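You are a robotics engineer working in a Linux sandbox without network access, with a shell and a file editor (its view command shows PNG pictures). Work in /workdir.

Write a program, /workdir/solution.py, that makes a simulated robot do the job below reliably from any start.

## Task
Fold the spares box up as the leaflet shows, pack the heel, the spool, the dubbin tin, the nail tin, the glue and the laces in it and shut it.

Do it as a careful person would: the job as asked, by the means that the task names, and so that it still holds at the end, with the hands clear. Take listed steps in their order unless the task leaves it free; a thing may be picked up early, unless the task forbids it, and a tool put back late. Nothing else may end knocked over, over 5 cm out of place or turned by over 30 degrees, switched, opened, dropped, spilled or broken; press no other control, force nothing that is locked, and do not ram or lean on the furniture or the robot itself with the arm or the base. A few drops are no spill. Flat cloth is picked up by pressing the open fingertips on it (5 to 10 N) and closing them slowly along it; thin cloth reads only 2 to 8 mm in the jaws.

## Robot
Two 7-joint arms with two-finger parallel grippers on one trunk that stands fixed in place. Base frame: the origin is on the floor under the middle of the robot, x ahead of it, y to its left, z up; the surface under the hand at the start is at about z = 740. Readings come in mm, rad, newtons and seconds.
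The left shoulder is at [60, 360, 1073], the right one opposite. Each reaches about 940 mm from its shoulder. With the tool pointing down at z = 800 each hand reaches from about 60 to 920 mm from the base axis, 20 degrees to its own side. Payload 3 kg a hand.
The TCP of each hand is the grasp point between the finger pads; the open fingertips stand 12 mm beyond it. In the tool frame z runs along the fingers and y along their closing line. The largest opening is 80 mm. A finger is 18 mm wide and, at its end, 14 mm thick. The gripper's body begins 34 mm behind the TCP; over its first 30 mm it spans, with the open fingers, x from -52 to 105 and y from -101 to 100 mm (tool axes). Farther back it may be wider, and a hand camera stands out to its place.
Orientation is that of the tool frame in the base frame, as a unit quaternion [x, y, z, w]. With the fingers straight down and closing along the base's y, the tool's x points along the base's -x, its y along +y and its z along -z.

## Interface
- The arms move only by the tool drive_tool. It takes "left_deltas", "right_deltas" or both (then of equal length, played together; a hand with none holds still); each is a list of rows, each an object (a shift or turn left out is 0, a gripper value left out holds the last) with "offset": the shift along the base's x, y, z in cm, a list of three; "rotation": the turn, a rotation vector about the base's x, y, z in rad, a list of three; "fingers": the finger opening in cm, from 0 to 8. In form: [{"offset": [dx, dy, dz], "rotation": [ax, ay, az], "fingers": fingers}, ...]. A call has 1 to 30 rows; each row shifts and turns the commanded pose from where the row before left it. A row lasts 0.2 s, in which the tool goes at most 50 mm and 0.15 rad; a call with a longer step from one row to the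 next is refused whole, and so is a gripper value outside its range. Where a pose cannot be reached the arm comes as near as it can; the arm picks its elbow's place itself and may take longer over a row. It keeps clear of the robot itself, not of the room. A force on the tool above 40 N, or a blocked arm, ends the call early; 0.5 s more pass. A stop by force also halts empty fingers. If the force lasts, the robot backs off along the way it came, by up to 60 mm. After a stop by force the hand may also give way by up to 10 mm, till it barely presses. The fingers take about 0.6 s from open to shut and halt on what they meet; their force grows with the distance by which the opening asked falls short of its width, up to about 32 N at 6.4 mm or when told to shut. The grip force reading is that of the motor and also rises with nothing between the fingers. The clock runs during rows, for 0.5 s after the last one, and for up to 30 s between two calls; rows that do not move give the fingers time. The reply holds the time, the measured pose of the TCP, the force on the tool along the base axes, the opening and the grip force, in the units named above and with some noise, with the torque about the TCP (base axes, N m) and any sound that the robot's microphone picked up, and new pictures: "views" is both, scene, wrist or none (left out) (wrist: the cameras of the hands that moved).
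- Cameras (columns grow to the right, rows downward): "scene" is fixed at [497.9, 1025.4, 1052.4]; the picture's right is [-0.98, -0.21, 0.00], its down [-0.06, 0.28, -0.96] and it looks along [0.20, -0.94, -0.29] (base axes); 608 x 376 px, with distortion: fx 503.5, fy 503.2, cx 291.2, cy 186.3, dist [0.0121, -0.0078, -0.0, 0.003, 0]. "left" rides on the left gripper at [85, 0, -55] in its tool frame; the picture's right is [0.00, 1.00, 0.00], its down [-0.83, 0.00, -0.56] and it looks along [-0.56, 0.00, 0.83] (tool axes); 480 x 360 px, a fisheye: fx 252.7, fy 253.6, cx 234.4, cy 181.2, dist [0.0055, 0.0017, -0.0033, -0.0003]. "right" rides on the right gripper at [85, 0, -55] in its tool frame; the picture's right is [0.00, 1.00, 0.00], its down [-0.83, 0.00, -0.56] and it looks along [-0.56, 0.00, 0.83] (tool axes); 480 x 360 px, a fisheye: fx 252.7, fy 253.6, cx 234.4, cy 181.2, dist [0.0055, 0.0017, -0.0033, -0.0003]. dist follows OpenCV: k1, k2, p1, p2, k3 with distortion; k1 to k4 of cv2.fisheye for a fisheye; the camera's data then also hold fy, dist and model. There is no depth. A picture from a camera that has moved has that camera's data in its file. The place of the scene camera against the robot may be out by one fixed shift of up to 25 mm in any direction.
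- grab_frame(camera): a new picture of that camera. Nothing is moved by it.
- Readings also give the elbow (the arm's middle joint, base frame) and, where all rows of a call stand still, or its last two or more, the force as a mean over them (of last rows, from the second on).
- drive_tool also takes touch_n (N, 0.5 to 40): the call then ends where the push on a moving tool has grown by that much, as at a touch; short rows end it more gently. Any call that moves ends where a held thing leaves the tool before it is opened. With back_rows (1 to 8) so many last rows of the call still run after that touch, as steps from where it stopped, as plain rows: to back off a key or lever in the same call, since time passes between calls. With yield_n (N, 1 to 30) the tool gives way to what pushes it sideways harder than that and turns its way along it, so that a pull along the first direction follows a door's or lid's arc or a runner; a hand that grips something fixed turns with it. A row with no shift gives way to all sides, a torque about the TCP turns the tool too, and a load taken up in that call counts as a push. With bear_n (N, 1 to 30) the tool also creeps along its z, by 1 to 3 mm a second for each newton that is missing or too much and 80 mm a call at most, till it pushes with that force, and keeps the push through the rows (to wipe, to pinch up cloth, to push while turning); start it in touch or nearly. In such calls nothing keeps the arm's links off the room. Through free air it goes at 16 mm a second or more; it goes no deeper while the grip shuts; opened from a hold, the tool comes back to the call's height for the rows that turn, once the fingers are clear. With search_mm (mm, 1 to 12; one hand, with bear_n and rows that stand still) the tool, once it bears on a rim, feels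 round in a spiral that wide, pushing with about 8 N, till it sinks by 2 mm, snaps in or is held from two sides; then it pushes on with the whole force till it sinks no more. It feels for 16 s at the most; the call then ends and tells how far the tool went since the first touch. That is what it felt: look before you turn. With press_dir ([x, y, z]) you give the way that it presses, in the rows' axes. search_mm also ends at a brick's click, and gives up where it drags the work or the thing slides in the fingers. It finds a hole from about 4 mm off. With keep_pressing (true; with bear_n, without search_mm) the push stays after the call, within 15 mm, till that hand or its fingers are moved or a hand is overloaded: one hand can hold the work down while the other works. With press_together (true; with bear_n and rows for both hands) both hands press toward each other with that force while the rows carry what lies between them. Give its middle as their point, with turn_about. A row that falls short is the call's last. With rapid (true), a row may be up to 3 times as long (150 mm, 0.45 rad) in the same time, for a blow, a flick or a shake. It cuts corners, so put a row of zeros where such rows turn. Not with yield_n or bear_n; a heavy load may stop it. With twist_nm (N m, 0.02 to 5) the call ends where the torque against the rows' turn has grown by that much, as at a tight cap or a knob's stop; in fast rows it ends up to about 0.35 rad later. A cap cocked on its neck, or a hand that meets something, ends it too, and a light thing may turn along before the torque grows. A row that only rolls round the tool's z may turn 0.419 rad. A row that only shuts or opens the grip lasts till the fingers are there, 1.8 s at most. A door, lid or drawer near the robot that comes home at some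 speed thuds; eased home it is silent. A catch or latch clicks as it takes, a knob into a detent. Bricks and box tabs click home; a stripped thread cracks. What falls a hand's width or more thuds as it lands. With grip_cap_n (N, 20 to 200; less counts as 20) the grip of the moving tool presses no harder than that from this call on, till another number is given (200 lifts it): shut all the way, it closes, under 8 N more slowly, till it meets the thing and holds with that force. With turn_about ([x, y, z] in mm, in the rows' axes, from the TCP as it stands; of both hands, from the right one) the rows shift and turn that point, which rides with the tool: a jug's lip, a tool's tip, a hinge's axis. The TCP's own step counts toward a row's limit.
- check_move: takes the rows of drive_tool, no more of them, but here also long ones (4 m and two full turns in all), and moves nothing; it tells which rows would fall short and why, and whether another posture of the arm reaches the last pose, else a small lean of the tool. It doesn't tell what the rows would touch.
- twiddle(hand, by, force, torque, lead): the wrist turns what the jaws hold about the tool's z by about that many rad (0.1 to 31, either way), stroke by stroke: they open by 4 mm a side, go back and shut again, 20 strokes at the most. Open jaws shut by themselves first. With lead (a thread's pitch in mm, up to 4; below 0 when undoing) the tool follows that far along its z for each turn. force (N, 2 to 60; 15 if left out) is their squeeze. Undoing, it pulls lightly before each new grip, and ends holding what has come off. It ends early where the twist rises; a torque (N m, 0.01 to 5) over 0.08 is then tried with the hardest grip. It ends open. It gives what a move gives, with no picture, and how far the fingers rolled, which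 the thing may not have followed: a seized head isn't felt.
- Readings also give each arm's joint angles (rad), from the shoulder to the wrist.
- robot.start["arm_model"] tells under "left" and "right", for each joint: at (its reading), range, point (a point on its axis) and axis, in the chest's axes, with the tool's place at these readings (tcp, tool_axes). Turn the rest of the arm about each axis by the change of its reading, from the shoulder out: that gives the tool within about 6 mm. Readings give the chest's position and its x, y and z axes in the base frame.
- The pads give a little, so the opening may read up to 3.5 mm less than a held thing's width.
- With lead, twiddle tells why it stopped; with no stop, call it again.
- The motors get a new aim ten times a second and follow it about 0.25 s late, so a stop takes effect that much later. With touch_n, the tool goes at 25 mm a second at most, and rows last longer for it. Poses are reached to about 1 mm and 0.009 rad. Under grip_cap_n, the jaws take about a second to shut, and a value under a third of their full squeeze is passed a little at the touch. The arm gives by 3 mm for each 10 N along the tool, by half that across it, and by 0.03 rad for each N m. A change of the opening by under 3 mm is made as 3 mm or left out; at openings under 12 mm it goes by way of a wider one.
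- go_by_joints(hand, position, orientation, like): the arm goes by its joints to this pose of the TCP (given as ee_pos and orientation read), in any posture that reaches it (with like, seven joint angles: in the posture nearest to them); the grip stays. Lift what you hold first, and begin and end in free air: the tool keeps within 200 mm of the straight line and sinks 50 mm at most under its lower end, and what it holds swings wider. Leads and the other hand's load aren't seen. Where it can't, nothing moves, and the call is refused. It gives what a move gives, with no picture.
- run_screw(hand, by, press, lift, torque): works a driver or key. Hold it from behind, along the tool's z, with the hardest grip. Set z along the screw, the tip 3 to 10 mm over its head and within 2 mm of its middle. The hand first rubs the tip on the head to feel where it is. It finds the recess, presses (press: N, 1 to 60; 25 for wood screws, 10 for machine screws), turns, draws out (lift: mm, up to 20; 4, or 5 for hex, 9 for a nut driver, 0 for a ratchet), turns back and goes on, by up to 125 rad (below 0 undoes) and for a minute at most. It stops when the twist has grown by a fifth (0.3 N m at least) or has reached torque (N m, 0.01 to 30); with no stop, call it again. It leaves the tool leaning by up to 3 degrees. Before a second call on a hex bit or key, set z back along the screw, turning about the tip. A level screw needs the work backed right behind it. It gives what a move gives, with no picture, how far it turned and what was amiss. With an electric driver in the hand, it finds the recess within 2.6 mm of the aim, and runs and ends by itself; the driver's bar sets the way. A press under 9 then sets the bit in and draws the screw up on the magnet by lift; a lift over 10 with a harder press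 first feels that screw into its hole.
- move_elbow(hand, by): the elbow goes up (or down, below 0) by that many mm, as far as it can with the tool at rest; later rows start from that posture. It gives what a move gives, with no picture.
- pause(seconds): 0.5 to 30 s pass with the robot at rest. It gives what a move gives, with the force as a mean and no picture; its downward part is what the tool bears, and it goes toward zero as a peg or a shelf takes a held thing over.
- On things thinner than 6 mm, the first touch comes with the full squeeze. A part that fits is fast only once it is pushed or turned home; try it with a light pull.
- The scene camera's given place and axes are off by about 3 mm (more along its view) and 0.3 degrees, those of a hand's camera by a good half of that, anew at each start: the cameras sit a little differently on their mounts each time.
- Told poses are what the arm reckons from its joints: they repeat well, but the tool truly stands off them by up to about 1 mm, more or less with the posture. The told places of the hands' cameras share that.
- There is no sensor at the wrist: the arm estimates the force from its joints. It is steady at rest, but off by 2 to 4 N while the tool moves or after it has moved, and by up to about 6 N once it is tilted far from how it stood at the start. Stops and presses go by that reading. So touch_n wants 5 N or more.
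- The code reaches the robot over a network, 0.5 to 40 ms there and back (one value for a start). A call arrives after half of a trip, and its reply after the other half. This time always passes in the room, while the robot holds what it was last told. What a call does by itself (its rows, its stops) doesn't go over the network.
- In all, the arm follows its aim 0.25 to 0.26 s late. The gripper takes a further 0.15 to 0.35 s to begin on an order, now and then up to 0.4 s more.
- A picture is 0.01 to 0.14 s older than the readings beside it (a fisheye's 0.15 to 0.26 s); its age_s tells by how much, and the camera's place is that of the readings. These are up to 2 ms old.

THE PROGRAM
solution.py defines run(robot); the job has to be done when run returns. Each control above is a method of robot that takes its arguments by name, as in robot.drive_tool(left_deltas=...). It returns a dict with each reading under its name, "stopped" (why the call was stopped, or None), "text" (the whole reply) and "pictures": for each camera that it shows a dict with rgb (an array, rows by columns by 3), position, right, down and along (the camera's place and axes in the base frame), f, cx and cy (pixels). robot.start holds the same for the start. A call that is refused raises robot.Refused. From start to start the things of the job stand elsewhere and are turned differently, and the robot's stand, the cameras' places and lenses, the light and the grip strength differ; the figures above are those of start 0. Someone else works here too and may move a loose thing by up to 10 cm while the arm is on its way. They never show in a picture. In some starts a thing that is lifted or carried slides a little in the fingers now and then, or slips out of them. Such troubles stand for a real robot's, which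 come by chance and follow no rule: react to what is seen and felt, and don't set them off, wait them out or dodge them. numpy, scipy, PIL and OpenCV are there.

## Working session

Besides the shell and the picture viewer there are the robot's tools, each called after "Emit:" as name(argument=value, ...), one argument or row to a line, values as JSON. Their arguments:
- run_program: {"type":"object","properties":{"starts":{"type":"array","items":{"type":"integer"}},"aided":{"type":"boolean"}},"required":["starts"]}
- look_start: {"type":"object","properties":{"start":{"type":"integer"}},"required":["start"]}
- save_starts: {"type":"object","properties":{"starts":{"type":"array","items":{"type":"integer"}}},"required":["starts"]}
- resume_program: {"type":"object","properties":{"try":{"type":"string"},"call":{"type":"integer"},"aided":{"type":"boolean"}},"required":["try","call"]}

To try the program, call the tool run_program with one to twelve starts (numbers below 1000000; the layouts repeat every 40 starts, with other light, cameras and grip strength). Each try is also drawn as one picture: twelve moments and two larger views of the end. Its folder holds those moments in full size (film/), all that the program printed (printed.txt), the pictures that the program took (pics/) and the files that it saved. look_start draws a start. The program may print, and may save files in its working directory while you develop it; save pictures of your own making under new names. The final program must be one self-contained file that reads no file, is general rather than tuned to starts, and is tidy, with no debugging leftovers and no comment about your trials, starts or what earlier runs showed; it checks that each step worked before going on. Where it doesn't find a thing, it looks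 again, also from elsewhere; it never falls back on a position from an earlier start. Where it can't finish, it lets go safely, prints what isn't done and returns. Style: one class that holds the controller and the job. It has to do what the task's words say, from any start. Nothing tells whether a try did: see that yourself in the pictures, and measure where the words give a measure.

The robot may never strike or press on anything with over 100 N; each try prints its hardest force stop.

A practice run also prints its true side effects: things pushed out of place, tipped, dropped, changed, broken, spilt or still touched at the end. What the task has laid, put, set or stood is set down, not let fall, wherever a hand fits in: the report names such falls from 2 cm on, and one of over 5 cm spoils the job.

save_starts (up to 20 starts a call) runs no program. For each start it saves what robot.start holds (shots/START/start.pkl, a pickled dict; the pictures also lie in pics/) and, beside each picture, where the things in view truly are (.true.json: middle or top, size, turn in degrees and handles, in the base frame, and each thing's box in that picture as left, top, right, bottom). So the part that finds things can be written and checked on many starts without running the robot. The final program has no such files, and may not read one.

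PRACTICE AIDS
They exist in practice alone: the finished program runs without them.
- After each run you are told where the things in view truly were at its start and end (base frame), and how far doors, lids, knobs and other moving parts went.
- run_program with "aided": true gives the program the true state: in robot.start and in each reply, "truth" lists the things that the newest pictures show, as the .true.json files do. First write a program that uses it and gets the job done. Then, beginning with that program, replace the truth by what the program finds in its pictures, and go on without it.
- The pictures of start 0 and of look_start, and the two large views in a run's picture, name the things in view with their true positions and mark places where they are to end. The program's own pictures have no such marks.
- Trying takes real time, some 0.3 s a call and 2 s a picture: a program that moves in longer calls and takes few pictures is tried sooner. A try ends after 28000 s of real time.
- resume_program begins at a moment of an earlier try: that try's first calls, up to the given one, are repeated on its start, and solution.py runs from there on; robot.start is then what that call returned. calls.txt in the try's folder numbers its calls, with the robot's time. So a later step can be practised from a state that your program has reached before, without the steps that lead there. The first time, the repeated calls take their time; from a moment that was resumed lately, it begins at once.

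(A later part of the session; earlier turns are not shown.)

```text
truly, at the end (base frame, mm): spares box wall top middle [485.0, -82.0, 795.0], turned to 84.2 degrees (shut 90.0, open 0.0); spares box front wall middle [485.0, -86.0, 768.0], turned to 89.5 degrees (shut 90.0, open 0.0); spares box inner wall middle [485.0, -79.0, 769.0], turned to 95.0 degrees (shut 90.0, open 0.0); spares box lid middle [485.0, 8.0, 792.0], turned to 94.1 degrees (shut 90.0, open 0.0); spares box left side middle [373.0, 1.0, 768.0], turned to 89.6 degrees (shut 90.0, open 0.0); spares box right side middle [596.0, 1.0, 768.0], turned to 89.6 degrees (shut 90.0, open 0.0); spares box back wall middle [485.0, 89.0, 768.0], turned to 87.7 degrees (shut 90.0, open 0.0); suede eraser middle [512.0, -482.0, 757.0], turned -90.0 degrees; cream jar middle [422.0, -497.0, 763.0], turned -90.0 degrees
truly, parts that move: spares box right side turns from 90 (shut) to 0 (open) degrees: 0 at the start, -0.1 to 92 on the way, 89.6 at the end; spares box back wall turns from 90 (shut) to 0 (open) degrees: -0 at the start, -1 to 90.6 on the way, 87.7 at the end; spares box right back ear turns from 90 (shut) to 0 (open) degrees: 0 at the start, 0 to 165.5 on the way, 89.7 at the end; spares box front wall turns from 90 (shut) to 0 (open) degrees: -0 at the start, -0 to 91.5 on the way, 89.5 at the end; spares box right front ear turns from 90 (shut) to 0 (open) degrees: -0 at the start, -0 to 166.2 on the way, 89.6 at the end; spares box wall top turns from 90 (shut) to 0 (open) degrees: -0 at the start, -0 to 98.5 on the way, 84.2 at the end; spares box inner wall turns from 90 (shut) to 0 (open) degrees: -0 at the start, -0 to 109.6 on the way, 95 at the end; spares box left side turns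 from 90 (shut) to 0 (open) degrees: 0 at the start, -0.3 to 91.5 on the way, 89.6 at the end
The box is folded, packed and shut.

start 234: the program ran to its end; ended at 858 s after 428 calls; force stops 0; side effects: none; picture: runs/087_start234/film.png
truly, at the start (base frame, mm): spares box middle [494.0, 253.0, 741.0], turned 28.0 degrees; heel middle [468.0, -144.0, 748.0], turned 152.0 degrees; spares box inside top [494.0, 254.0, 743.0], turned 28.0 degrees; spool middle [606.0, 24.0, 751.0], turned 141.0 degrees; dubbin tin middle [572.0, -81.0, 748.0], turned 116.0 degrees; nail tin middle [701.0, -231.0, 748.0], turned -155.0 degrees; glue middle [409.0, -20.0, 749.0], turned 103.0 degrees; laces middle [745.0, -75.0, 749.0], turned 80.0 degrees; spares box front wall middle [548.0, 153.0, 741.0], turned to -0.0 degrees (shut 90.0, open 0.0); spares box left side middle [372.0, 188.0, 741.0], turned to 0.0 degrees (shut 90.0, open 0.0); spares box wall top middle [562.0, 126.0, 741.0], turned to -0.0 degrees (shut 90.0, open 0.0); spares box back wall middle [441.0, 353.0, 741.0], turned to -0.0 degrees (shut 90.0, open 0.0); spares box left front ear middle [425.0, 89.0, 741.0], turned to -0.0 degrees (shut 90.0, open 0.0); spares box inner wall middle [575.0, 100.0, 741.0], turned to -0.0 degrees (shut 90.0, open 0.0); spares box left back ear middle [320.0, 288.0, 741.0], turned to 0.0 degrees (shut 90.0, open 0.0); spares box right side middle [617.0, 318.0, 741.0], turned to 0.0 degrees (shut 90.0, open 0.0)
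truly, at the end (base frame, mm): spares box middle [509.0, 1.0, 741.0], turned 0.0 degrees; spares box wall top middle [509.0, -83.0, 795.0], turned to 85.3 degrees (shut 90.0, open 0.0); spares box front wall middle [509.0, -86.0, 768.0], turned to 89.5 degrees (shut 90.0, open 0.0); spares box inner wall middle [509.0, -79.0, 769.0], turned to 93.9 degrees (shut 90.0, open 0.0); spares box lid middle [509.0, 8.0, 792.0], turned to 94.2 degrees (shut 90.0, open 0.0); spares box right side middle [621.0, 0.0, 768.0], turned to 89.6 degrees (shut 90.0, open 0.0); spares box left side middle [397.0, 1.0, 768.0], turned to 89.6 degrees (shut 90.0, open 0.0); spares box back wall middle [509.0, 88.0, 768.0], turned to 87.8 degrees (shut 90.0, open 0.0); suede eraser middle [462.0, -482.0, 757.0], turned -90.0 degrees; cream jar middle [372.0, -497.0, 763.0], turned -90.0 degrees; leaflet middle [850.0, 234.0, 873.0], turned -89.0 degrees
truly, parts that move: spares box front wall turns from 90 (shut) to 0 (open) degrees: -0 at the start, -0 to 90.5 on the way, 89.5 at the end; spares box left side turns from 90 (shut) to 0 (open) degrees: 0 at the start, -0.2 to 91.5 on the way, 89.6 at the end; spares box wall top turns from 90 (shut) to 0 (open) degrees: -0 at the start, -0.1 to 98.3 on the way, 85.3 at the end; spares box back wall turns from 90 (shut) to 0 (open) degrees: -0 at the start, -0.5 to 90.6 on the way, 87.8 at the end; spares box left front ear turns from 90 (shut) to 0 (open) degrees: -0 at the start, -0 to 164.1 on the way, 89.6 at the end; spares box inner wall turns from 90 (shut) to 0 (open) degrees: -0 at the start, -0 to 109.1 on the way, 93.9 at the end; spares box left back ear turns from 90 (shut) to 0 (open) degrees: 0 at the start, 0 to 164.8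 on the way, 90.1 at the end; spares box right side turns from 90 (shut) to 0 (open) degrees: 0 at the start, -0.1 to 92 on the way, 89.6 at the end
The box is folded, packed and shut.

start 235: the program ran to its end; ended at 896 s after 450 calls; force stops 0; side effects: none; picture: runs/087_start235/film.png
truly, at the start (base frame, mm): spares box middle [679.0, 185.0, 742.0], turned 39.0 degrees; heel middle [659.0, -79.0, 748.0], turned -49.0 degrees; spares box inside top [678.0, 186.0, 743.0], turned 39.0 degrees; spool middle [717.0, -295.0, 751.0], turned -154.0 degrees; dubbin tin middle [684.0, -164.0, 748.0], turned -52.0 degrees; nail tin middle [838.0, -142.0, 748.0], turned 103.0 degrees; glue middle [917.0, -197.0, 749.0], turned -66.0 degrees; laces middle [601.0, -206.0, 749.0], turned 51.0 degrees; spares box left side middle [572.0, 98.0, 742.0], turned to -0.0 degrees (shut 90.0, open 0.0); spares box left back ear middle [501.0, 185.0, 742.0], turned to -0.0 degrees (shut 90.0, open 0.0); spares box left front ear middle [643.0, 10.0, 742.0], turned to 0.0 degrees (shut 90.0, open 0.0); spares box back wall middle [608.0, 273.0, 742.0], turned to -0.1 degrees (shut 90.0, open 0.0); spares box front wall middle [750.0, 97.0, 742.0], turned to 0.0 degrees (shut 90.0, open 0.0); spares box left lid wing middle [438.0, 279.0, 742.0], turned to 0.0 degrees (shut 90.0, open 0.0); spares box wall top middle [769.0, 74.0, 742.0], turned to -0.0 degrees (shut 90.0, open 0.0); spares box inner wall middle [788.0, 51.0, 742.0], turned to 0.0 degrees (shut 90.0, open 0.0)
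truly, at the end (base frame, mm): spares box wall top middle [632.0, -81.0, 795.0], turned to 84.1 degrees (shut 90.0, open 0.0); spares box front wall middle [632.0, -85.0, 768.0], turned to 89.5 degrees (shut 90.0, open 0.0); spares box inner wall middle [632.0, -78.0, 769.0], turned to 95.1 degrees (shut 90.0, open 0.0); spares box lid flap middle [632.0, -73.0, 769.0], turned to 86.5 degrees (shut 90.0, open 0.0); spares box lid middle [632.0, 9.0, 793.0], turned to 93.3 degrees (shut 90.0, open 0.0); spares box left lid wing middle [527.0, 6.0, 772.0], turned to 94.8 degrees (shut 90.0, open 0.0); spares box left side middle [520.0, 2.0, 768.0], turned to 89.4 degrees (shut 90.0, open 0.0); spares box right side middle [744.0, 2.0, 768.0], turned to 89.4 degrees (shut 90.0, open 0.0); spares box back wall middle [632.0, 90.0, 768.0], turned to 87.7 degrees (shut 90.0, open 0.0); suede eraser middle [662.0, -582.0, 757.0], turned -90.0 degrees; cream jar middle [572.0, -597.0, 763.0], turned -90.0 degrees
truly, parts that move: spares box left side turns from 90 (shut) to 0 (open) degrees: -0 at the start, -1.2 to 91.5 on the way, 89.4 at the end; spares box left back ear turns from 90 (shut) to 0 (open) degrees: -0 at the start, -0.2 to 164.4 on the way, 89.8 at the end; spares box left front ear turns from 90 (shut) to 0 (open) degrees: 0 at the start, 0 to 164.3 on the way, 89.6 at the end; spares box back wall turns from 90 (shut) to 0 (open) degrees: -0.1 at the start, -0.7 to 90.6 on the way, 87.7 at the end; spares box front wall turns from 90 (shut) to 0 (open) degrees: 0 at the start, 0 to 90.5 on the way, 89.5 at the end; spares box left lid wing turns from 90 (shut) to 0 (open) degrees: 0 at the start, 0 to 165.5 on the way, 94.8 at the end; spares box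 wall top turns from 90 (shut) to 0 (open) degrees: -0 at the start, -0 to 98.4 on the way, 84.1 at the end; spares box inner wall turns from 90 (shut) to 0 (open) degrees: 0 at the start, 0 to 111 on the way, 95.1 at the end
The box is folded, packed and shut.

start 236: the program ran to its end; ended at 836 s after 408 calls; force stops 0; side effects: none; picture: runs/087_start236/film.png
truly, at the start (base frame, mm): spares box middle [647.0, 155.0, 741.0], turned -11.0 degrees; heel middle [738.0, -106.0, 748.0], turned 3.0 degrees; spares box inside top [647.0, 157.0, 743.0], turned -11.0 degrees; spool middle [548.0, -287.0, 751.0], turned 108.0 degrees; dubbin tin middle [812.0, -238.0, 748.0], turned 9.0 degrees; nail tin middle [634.0, -213.0, 748.0], turned 37.0 degrees; glue middle [733.0, -324.0, 749.0], turned -40.0 degrees; laces middle [588.0, -102.0, 749.0], turned -141.0 degrees; spares box back wall middle [669.0, 266.0, 741.0], turned to -0.0 degrees (shut 90.0, open 0.0); spares box front wall middle [624.0, 44.0, 741.0], turned to -0.0 degrees (shut 90.0, open 0.0); spares box right side middle [782.0, 128.0, 741.0], turned to 0.0 degrees (shut 90.0, open 0.0); spares box left side middle [511.0, 183.0, 741.0], turned to 0.0 degrees (shut 90.0, open 0.0); spares box wall top middle [618.0, 15.0, 741.0], turned to -0.0 degrees (shut 90.0, open 0.0); spares box right back ear middle [804.0, 238.0, 741.0], turned to 0.0 degrees (shut 90.0, open 0.0); spares box left back ear middle [534.0, 293.0, 741.0], turned to 0.0 degrees (shut 90.0, open 0.0); spares box right front ear middle [760.0, 17.0, 741.0], turned to -0.0 degrees (shut 90.0, open 0.0)
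truly, at the end (base frame, mm): spares box wall top middle [586.0, -80.0, 795.0], turned to 85.3 degrees (shut 90.0, open 0.0); spares box front wall middle [586.0, -84.0, 768.0], turned to 89.5 degrees (shut 90.0, open 0.0); spares box inner wall middle [586.0, -76.0, 769.0], turned to 93.9 degrees (shut 90.0, open 0.0); spares box lid middle [586.0, 10.0, 792.0], turned to 94.2 degrees (shut 90.0, open 0.0); spares box left lid wing middle [480.0, 8.0, 771.0], turned to 93.4 degrees (shut 90.0, open 0.0); spares box left side middle [474.0, 3.0, 768.0], turned to 89.6 degrees (shut 90.0, open 0.0); spares box right side middle [697.0, 3.0, 768.0], turned to 89.6 degrees (shut 90.0, open 0.0); spares box back wall middle [586.0, 91.0, 768.0], turned to 87.8 degrees (shut 90.0, open 0.0); suede eraser middle [612.0, -582.0, 757.0], turned -90.0 degrees
truly, parts that move: spares box back wall turns from 90 (shut) to 0 (open) degrees: -0 at the start, -1 to 90.6 on the way, 87.8 at the end; spares box front wall turns from 90 (shut) to 0 (open) degrees: -0 at the start, -0 to 90.5 on the way, 89.5 at the end; spares box right side turns from 90 (shut) to 0 (open) degrees: 0 at the start, -0.1 to 92 on the way, 89.6 at the end; spares box left side turns from 90 (shut) to 0 (open) degrees: 0 at the start, -1.2 to 91.5 on the way, 89.6 at the end; spares box wall top turns from 90 (shut) to 0 (open) degrees: -0 at the start, -0 to 98.6 on the way, 85.3 at the end; spares box right back ear turns from 90 (shut) to 0 (open) degrees: 0 at the start, 0 to 165.4 on the way, 89.7 at the end; spares box left back ear turns from 90 (shut) to 0 (open) degrees: 0 at the start, 0 to 164.4 on the way, 89.7 at the end; spares box right front ear turns from 90 (shut) to 0 (open)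 degrees: -0 at the start, -0 to 166.9 on the way, 89.6 at the end
The box is folded, packed and shut.

start 237: the program ran to its end; ended at 887 s after 451 calls; force stops 0; side effects: none; picture: runs/087_start237/film.png
truly, at the start (base frame, mm): spares box middle [570.0, 224.0, 742.0], turned 17.0 degrees; heel middle [639.0, 49.0, 751.0], turned 36.0 degrees; spares box inside top [569.0, 226.0, 743.0], turned 17.0 degrees; spool middle [563.0, 36.0, 754.0], turned 113.0 degrees; dubbin tin middle [759.0, -74.0, 748.0], turned 3.0 degrees; nail tin middle [886.0, -53.0, 748.0], turned 167.0 degrees; glue middle [700.0, -139.0, 749.0], turned -94.0 degrees; laces middle [545.0, -53.0, 749.0], turned 159.0 degrees; spares box left side middle [438.0, 184.0, 741.0], turned to 0.0 degrees (shut 90.0, open 0.0); spares box left back ear middle [405.0, 291.0, 741.0], turned to 0.0 degrees (shut 90.0, open 0.0); spares box back wall middle [536.0, 333.0, 741.0], turned to 0.0 degrees (shut 90.0, open 0.0); spares box left front ear middle [471.0, 76.0, 742.0], turned to -0.0 degrees (shut 90.0, open 0.0); spares box left lid wing middle [381.0, 401.0, 741.0], turned to 0.0 degrees (shut 90.0, open 0.0); spares box lid middle [504.0, 436.0, 741.0], turned to 0.0 degrees (shut 90.0, open 0.0); spares box front wall middle [603.0, 116.0, 741.0], turned to -0.0 degrees (shut 90.0, open 0.0); spares box wall top middle [612.0, 88.0, 741.0], turned to -0.0 degrees (shut 90.0, open 0.0)
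truly, at the end (base frame, mm): spares box wall top middle [563.0, -84.0, 795.0], turned to 85.7 degrees (shut 90.0, open 0.0); spares box front wall middle [563.0, -87.0, 768.0], turned to 89.5 degrees (shut 90.0, open 0.0); spares box inner wall middle [563.0, -80.0, 769.0], turned to 93.5 degrees (shut 90.0, open 0.0); spares box lid middle [564.0, 7.0, 791.0], turned to 94.5 degrees (shut 90.0, open 0.0); spares box left side middle [452.0, 0.0, 768.0], turned to 89.6 degrees (shut 90.0, open 0.0); spares box right side middle [675.0, -1.0, 768.0], turned to 89.6 degrees (shut 90.0, open 0.0); suede eraser middle [562.0, -432.0, 757.0], turned -90.0 degrees; spares box back wall middle [564.0, 87.0, 768.0], turned to 87.8 degrees (shut 90.0, open 0.0); cream jar middle [472.0, -447.0, 763.0], turned -90.0 degrees; welt brush middle [472.0, -552.0, 759.0], turned -90.0 degrees; leaflet middle [950.0, 324.0, 873.0], turned -84.0 degrees
truly, parts that move: spares box left side turns from 90 (shut) to 0 (open) degrees: 0 at the start, -0.1 to 92 on the way, 89.6 at the end; spares box left back ear turns from 90 (shut) to 0 (open) degrees: 0 at the start, -0.1 to 164.9 on the way, 89.8 at the end; spares box back wall turns from 90 (shut) to 0 (open) degrees: 0 at the start, -0.6 to 90.6 on the way, 87.8 at the end; spares box left front ear turns from 90 (shut) to 0 (open) degrees: -0 at the start, -0 to 165 on the way, 89.6 at the end; spares box left lid wing turns from 90 (shut) to 0 (open) degrees: 0 at the start, 0 to 162.7 on the way, 93.4 at the end; spares box lid turns from 90 (shut) to 0 (open) degrees: 0 at the start, -1.4 to 94.5 on the way, 94.5 at the end; spares box front wall turns from 90 (shut) to 0 (open) degrees: -0 at the start, -0 to 90.5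 on the way, 89.5 at the end; spares box wall top turns from 90 (shut) to 0 (open) degrees: -0 at the start, -0 to 98.4 on the way, 85.7 at the end
The box is folded, packed and shut.

start 238: the program ran to its end; ended at 1616 s after 850 calls; force stops 3, the hardest at 43 N; side effects: none; picture: runs/087_start238/film.png
truly, at the start (base frame, mm): spares box middle [507.0, 212.0, 741.0], turned 1.0 degrees; heel middle [467.0, -140.0, 748.0], turned -30.0 degrees; spares box inside top [507.0, 214.0, 743.0], turned 1.0 degrees; spool middle [611.0, -97.0, 751.0], turned -90.0 degrees; dubbin tin middle [479.0, -48.0, 748.0], turned 2.0 degrees; nail tin middle [785.0, -158.0, 748.0], turned -133.0 degrees; glue middle [400.0, -223.0, 749.0], turned 149.0 degrees; laces middle [494.0, -232.0, 749.0], turned 61.0 degrees; spares box front wall middle [509.0, 99.0, 741.0], turned to -0.0 degrees (shut 90.0, open 0.0); spares box back wall middle [505.0, 325.0, 741.0], turned to -0.0 degrees (shut 90.0, open 0.0); spares box right side middle [645.0, 214.0, 741.0], turned to 0.0 degrees (shut 90.0, open 0.0); spares box left side middle [369.0, 209.0, 741.0], turned to 0.0 degrees (shut 90.0, open 0.0); spares box wall top middle [510.0, 69.0, 741.0], turned to -0.0 degrees (shut 90.0, open 0.0); spares box inner wall middle [510.0, 39.0, 741.0], turned to -0.0 degrees (shut 90.0, open 0.0); spares box right front ear middle [647.0, 102.0, 741.0], turned to -0.0 degrees (shut 90.0, open 0.0); spares box right back ear middle [643.0, 327.0, 741.0], turned to 0.0 degrees (shut 90.0, open 0.0)
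truly, at the end (base frame, mm): spares box middle [455.0, 89.0, 741.0], turned 1.0 degrees; heel middle [585.0, -252.0, 748.0], turned -90.0 degrees; spares box inside top [455.0, 91.0, 743.0], turned 1.0 degrees; spool middle [652.0, -263.0, 751.0], turned -90.0 degrees; dubbin tin middle [378.0, -258.0, 748.0], turned -27.0 degrees; nail tin middle [785.0, -158.0, 748.0], turned -133.0 degrees; glue middle [400.0, -223.0, 749.0], turned 149.0 degrees; laces middle [494.0, -232.0, 749.0], turned 61.0 degrees; spares box wall top middle [457.0, -10.0, 792.0], turned to 100.2 degrees (shut 90.0, open 0.0); spares box front wall middle [456.0, -6.0, 767.0], turned to 71.5 degrees (shut 90.0, open 0.0); spares box inner wall middle [456.0, 1.0, 768.0], turned to 80.1 degrees (shut 90.0, open 0.0); spares box right front ear middle [550.0, 26.0, 772.0], turned to 128.4 degrees (shut 90.0, open 0.0); spares box left front ear middle [346.0, 12.0, 780.0], turned to 105.3 degrees (shut 90.0, open 0.0); spares box lid flap middle [449.0, 414.0, 742.0], turned to -0.0 degrees (shut 90.0, open 0.0); spares box lid middle [451.0, 311.0, 742.0], turned to -0.2 degrees (shut 90.0, open 0.0); spares box right lid wing middle [578.0, 316.0, 742.0], turned to 0.0 degrees (shut 90.0, open 0.0)
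truly, parts that move: spares box front wall turns from 90 (shut) to 0 (open) degrees: -0 at the start, -0 to 128.7 on the way, 71.5 at the end; spares box back wall turns from 90 (shut) to 0 (open) degrees: -0 at the start, -0.8 to 17 on the way, 0.2 at the end; spares box right side turns from 90 (shut) to 0 (open) degrees: 0 at the start, -0.1 to 92 on the way, 78.4 at the end; spares box left side turns from 90 (shut) to 0 (open) degrees: 0 at the start, -0.2 to 92 on the way, 45.1 at the end; spares box wall top turns from 90 (shut) to 0 (open) degrees: -0 at the start, -0 to 102.3 on the way, 100.2 at the end; spares box inner wall turns from 90 (shut) to 0 (open) degrees: -0 at the start, -0 to 112.4 on the way, 80.1 at the end; spares box right front ear turns from 90 (shut) to 0 (open) degrees: -0 at the start, -0 to 172 on the way, 128.4 at the end; spares box right back ear turns from 90 (shut) to 0 (open) degrees: 0 at the start, 0 to 166.3 on the way, 95.6 at the end
Stopped: couldn't lock the front wall. Not done: fold the box, pack the heel, pack the spool, pack the dubbin tin, pack the nail tin, pack the glue, pack the laces, shut the box.

start 239: the program ran to its end; ended at 915 s after 464 calls; force stops 1, the hardest at 40 N; side effects: none; picture: runs/087_start239/film.png
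truly, at the start (base frame, mm): spares box middle [605.0, 193.0, 741.0], turned 0.0 degrees; heel middle [717.0, -171.0, 748.0], turned 58.0 degrees; spares box inside top [605.0, 194.0, 743.0], turned 0.0 degrees; spool middle [716.0, -68.0, 751.0], turned -69.0 degrees; dubbin tin middle [438.0, 26.0, 748.0], turned 28.0 degrees; nail tin middle [527.0, -93.0, 748.0], turned 9.0 degrees; glue middle [525.0, 52.0, 752.0], turned -106.0 degrees; laces middle [459.0, -163.0, 749.0], turned 24.0 degrees; spares box back wall middle [604.0, 306.0, 741.0], turned to -0.0 degrees (shut 90.0, open 0.0); spares box left back ear middle [466.0, 304.0, 741.0], turned to 0.0 degrees (shut 90.0, open 0.0); spares box lid middle [603.0, 414.0, 741.0], turned to -0.0 degrees (shut 90.0, open 0.0); spares box left side middle [467.0, 192.0, 741.0], turned to 0.0 degrees (shut 90.0, open 0.0); spares box left lid wing middle [476.0, 416.0, 741.0], turned to 0.0 degrees (shut 90.0, open 0.0); cream jar middle [472.0, -447.0, 763.0], turned -90.0 degrees; suede eraser middle [562.0, -432.0, 757.0], turned -90.0 degrees; spares box right back ear middle [742.0, 306.0, 741.0], turned to 0.0 degrees (shut 90.0, open 0.0)
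truly, at the end (base frame, mm): spares box wall top middle [562.0, -84.0, 795.0], turned to 86.4 degrees (shut 90.0, open 0.0); spares box front wall middle [562.0, -87.0, 768.0], turned to 89.5 degrees (shut 90.0, open 0.0); spares box inner wall middle [562.0, -80.0, 769.0], turned to 92.8 degrees (shut 90.0, open 0.0); spares box lid middle [561.0, 7.0, 792.0], turned to 94.1 degrees (shut 90.0, open 0.0); spares box left side middle [450.0, -1.0, 768.0], turned to 89.6 degrees (shut 90.0, open 0.0); spares box right side middle [673.0, 0.0, 768.0], turned to 89.6 degrees (shut 90.0, open 0.0); suede eraser middle [562.0, -432.0, 757.0], turned -90.0 degrees; spares box back wall middle [561.0, 87.0, 768.0], turned to 87.8 degrees (shut 90.0, open 0.0); cream jar middle [472.0, -447.0, 763.0], turned -90.0 degrees; welt brush middle [472.0, -552.0, 759.0], turned -90.0 degrees; leaflet middle [949.0, 323.0, 873.0], turned -93.0 degrees
truly, parts that move: spares box back wall turns from 90 (shut) to 0 (open) degrees: -0 at the start, -1 to 90.6 on the way, 87.8 at the end; spares box left back ear turns from 90 (shut) to 0 (open) degrees: 0 at the start, 0 to 163.9 on the way, 89.7 at the end; spares box lid turns from 90 (shut) to 0 (open) degrees: -0 at the start, -1.4 to 94.1 on the way, 94.1 at the end; spares box left side turns from 90 (shut) to 0 (open) degrees: 0 at the start, -0.1 to 91.5 on the way, 89.6 at the end; spares box left lid wing turns from 90 (shut) to 0 (open) degrees: 0 at the start, 0 to 163.8 on the way, 94.1 at the end; spares box right back ear turns from 90 (shut) to 0 (open) degrees: 0 at the start, 0 to 164.2 on the way, 89.7 at the end; spares box front wall turns from 90 (shut) to 0 (open) degrees: -0 at the start, -0 to 90.6 on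 the way, 89.5 at the end; spares box inner wall turns from 90 (shut) to 0 (open) degrees: 0 at the start, 0 to 110.5 on the way, 92.8 at the end
While trying to raise the front wall: stopped in row 3 (left hand): the force on the tool passed its limit at 40 N (the readings are from after the stop); the commanded pose is now the measured one
The box is folded, packed and shut.

start 240: the program ran to its end; ended at 891 s after 447 calls; force stops 0; side effects: none; picture: runs/087_start240/film.png
truly, at the start (base frame, mm): spares box middle [654.0, 225.0, 742.0], turned -6.0 degrees; heel middle [839.0, -29.0, 748.0], turned 179.0 degrees; spares box inside top [655.0, 226.0, 743.0], turned -6.0 degrees; spool middle [715.0, -176.0, 751.0], turned -136.0 degrees; dubbin tin middle [596.0, -38.0, 748.0], turned -50.0 degrees; nail tin middle [746.0, -87.0, 748.0], turned -70.0 degrees; glue middle [499.0, -44.0, 749.0], turned 115.0 degrees; laces middle [620.0, -133.0, 749.0], turned -130.0 degrees; spares box left side middle [517.0, 238.0, 742.0], turned to -0.0 degrees (shut 90.0, open 0.0); spares box left front ear middle [506.0, 126.0, 742.0], turned to 0.0 degrees (shut 90.0, open 0.0); spares box left back ear middle [528.0, 350.0, 742.0], turned to -0.0 degrees (shut 90.0, open 0.0); cream jar middle [522.0, -447.0, 763.0], turned -90.0 degrees; spares box front wall middle [643.0, 112.0, 742.0], turned to 0.0 degrees (shut 90.0, open 0.0); suede eraser middle [612.0, -432.0, 757.0], turned -90.0 degrees; spares box wall top middle [640.0, 82.0, 742.0], turned to -0.0 degrees (shut 90.0, open 0.0); spares box back wall middle [666.0, 337.0, 742.0], turned to -0.1 degrees (shut 90.0, open 0.0)
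truly, at the end (base frame, mm): spares box wall top middle [584.0, -83.0, 795.0], turned to 85.4 degrees (shut 90.0, open 0.0); spares box front wall middle [584.0, -86.0, 768.0], turned to 89.5 degrees (shut 90.0, open 0.0); spares box inner wall middle [584.0, -79.0, 769.0], turned to 93.8 degrees (shut 90.0, open 0.0); spares box lid middle [583.0, 7.0, 792.0], turned to 94.2 degrees (shut 90.0, open 0.0); spares box left lid wing middle [478.0, 4.0, 771.0], turned to 93.3 degrees (shut 90.0, open 0.0); spares box left side middle [472.0, 0.0, 768.0], turned to 89.6 degrees (shut 90.0, open 0.0); spares box right side middle [695.0, 1.0, 768.0], turned to 89.6 degrees (shut 90.0, open 0.0); suede eraser middle [612.0, -432.0, 757.0], turned -90.0 degrees; spares box back wall middle [583.0, 88.0, 768.0], turned to 87.7 degrees (shut 90.0, open 0.0); cream jar middle [522.0, -447.0, 763.0], turned -90.0 degrees; leaflet middle [936.0, 318.0, 873.0], turned -91.0 degrees; welt brush middle [522.0, -552.0, 759.0], turned -90.0 degrees
truly, parts that move: spares box left side turns from 90 (shut) to 0 (open) degrees: -0 at the start, -0.2 to 92 on the way, 89.6 at the end; spares box left front ear turns from 90 (shut) to 0 (open) degrees: 0 at the start, -0.2 to 164.1 on the way, 89.6 at the end; spares box left back ear turns from 90 (shut) to 0 (open) degrees: -0 at the start, -0 to 165.4 on the way, 89.7 at the end; spares box front wall turns from 90 (shut) to 0 (open) degrees: 0 at the start, 0 to 90.6 on the way, 89.5 at the end; spares box wall top turns from 90 (shut) to 0 (open) degrees: -0 at the start, -0 to 98.5 on the way, 85.4 at the end; spares box back wall turns from 90 (shut) to 0 (open) degrees: -0.1 at the start, -0.8 to 90.6 on the way, 87.7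 at the end; spares box left lid wing turns from 90 (shut) to 0 (open) degrees: 0 at the start, 0 to 162 on the way, 93.3 at the end; spares box inner wall turns from 90 (shut) to 0 (open) degrees: 0 at the start, 0 to 112.4 on the way, 93.8 at the end
The box is folded, packed and shut.

start 241: the program ran to its end; ended at 934 s after 479 calls; force stops 0; side effects: none; picture: runs/087_start241/film.png
truly, at the start (base frame, mm): spares box middle [683.0, 195.0, 742.0], turned 14.0 degrees; heel middle [563.0, 18.0, 751.0], turned -103.0 degrees; spares box inside top [683.0, 196.0, 743.0], turned 14.0 degrees; spool middle [683.0, -112.0, 751.0], turned -13.0 degrees; dubbin tin middle [766.0, -85.0, 748.0], turned -44.0 degrees; nail tin middle [847.0, -55.0, 748.0], turned 109.0 degrees; glue middle [577.0, -75.0, 749.0], turned -48.0 degrees; laces middle [782.0, -217.0, 749.0], turned -153.0 degrees; spares box left back ear middle [522.0, 270.0, 742.0], turned to 0.0 degrees (shut 90.0, open 0.0); spares box left side middle [549.0, 161.0, 742.0], turned to -0.0 degrees (shut 90.0, open 0.0); spares box back wall middle [656.0, 304.0, 742.0], turned to -0.0 degrees (shut 90.0, open 0.0); spares box left lid wing middle [504.0, 381.0, 742.0], turned to -0.0 degrees (shut 90.0, open 0.0); spares box left front ear middle [577.0, 52.0, 741.0], turned to -0.0 degrees (shut 90.0, open 0.0); spares box lid middle [629.0, 409.0, 742.0], turned to 0.0 degrees (shut 90.0, open 0.0); spares box inner wall middle [726.0, 27.0, 742.0], turned to -0.0 degrees (shut 90.0, open 0.0); spares box front wall middle [711.0, 85.0, 742.0], turned to -0.0 degrees (shut 90.0, open 0.0)
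truly, at the end (base frame, mm): spares box wall top middle [635.0, -82.0, 795.0], turned to 84.7 degrees (shut 90.0, open 0.0); spares box front wall middle [635.0, -85.0, 768.0], turned to 89.5 degrees (shut 90.0, open 0.0); spares box inner wall middle [635.0, -78.0, 769.0], turned to 94.5 degrees (shut 90.0, open 0.0); spares box lid middle [635.0, 9.0, 792.0], turned to 94.2 degrees (shut 90.0, open 0.0); spares box left side middle [524.0, 2.0, 768.0], turned to 89.6 degrees (shut 90.0, open 0.0); spares box right side middle [747.0, 1.0, 768.0], turned to 89.6 degrees (shut 90.0, open 0.0); spares box back wall middle [636.0, 90.0, 768.0], turned to 87.7 degrees (shut 90.0, open 0.0); suede eraser middle [662.0, -532.0, 757.0], turned -90.0 degrees; cream jar middle [572.0, -547.0, 763.0], turned -90.0 degrees
truly, parts that move: spares box left back ear turns from 90 (shut) to 0 (open) degrees: 0 at the start, 0 to 164.9 on the way, 89.8 at the end; spares box left side turns from 90 (shut) to 0 (open) degrees: -0 at the start, -1.2 to 92 on the way, 89.6 at the end; spares box back wall turns from 90 (shut) to 0 (open) degrees: -0 at the start, -0.7 to 90.6 on the way, 87.7 at the end; spares box left lid wing turns from 90 (shut) to 0 (open) degrees: -0 at the start, -0 to 162.2 on the way, 93 at the end; spares box left front ear turns from 90 (shut) to 0 (open) degrees: -0 at the start, -0 to 165.8 on the way, 89.6 at the end; spares box lid turns from 90 (shut) to 0 (open) degrees: 0 at the start, -1.4 to 94.2 on the way, 94.2 at the end; spares box inner wall turns from 90 (shut) to 0 (open) degrees: -0 at the start, -0 to 111.5 on the way, 94.5 at the end; spares box front wall turns from 90 (shut) to 0 (open) degrees: -0 at the start, -0 to 90.6 on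 the way, 89.5 at the end
The box is folded, packed and shut.
```

```bash
cd /workdir && mkdir -p old87 && cp solution.py old87/sol087.py && cp head.py motion.py vision.py job.py old87/ && ls runs/087_start238 && cat runs/087_start238/printed.txt && ls runs/087_start238/film && wc -l runs/087_start238/calls.txt
```

```text
calls.txt
film
film.png
pics
printed.txt
solution.py
Stopped: couldn't lock the front wall. Not done: fold the box, pack the heel, pack the spool, pack the dubbin tin, pack the nail tin, pack the glue, pack the laces, shut the box.
00_0s.png
01_48s.png
02_99s.png
03_146s.png
04_242s.png
05_374s.png
06_574s.png
07_747s.png
08_921s.png
09_1077s.png
10_1328s.png
11_1616s.png
850 runs/087_start238/calls.txt
```

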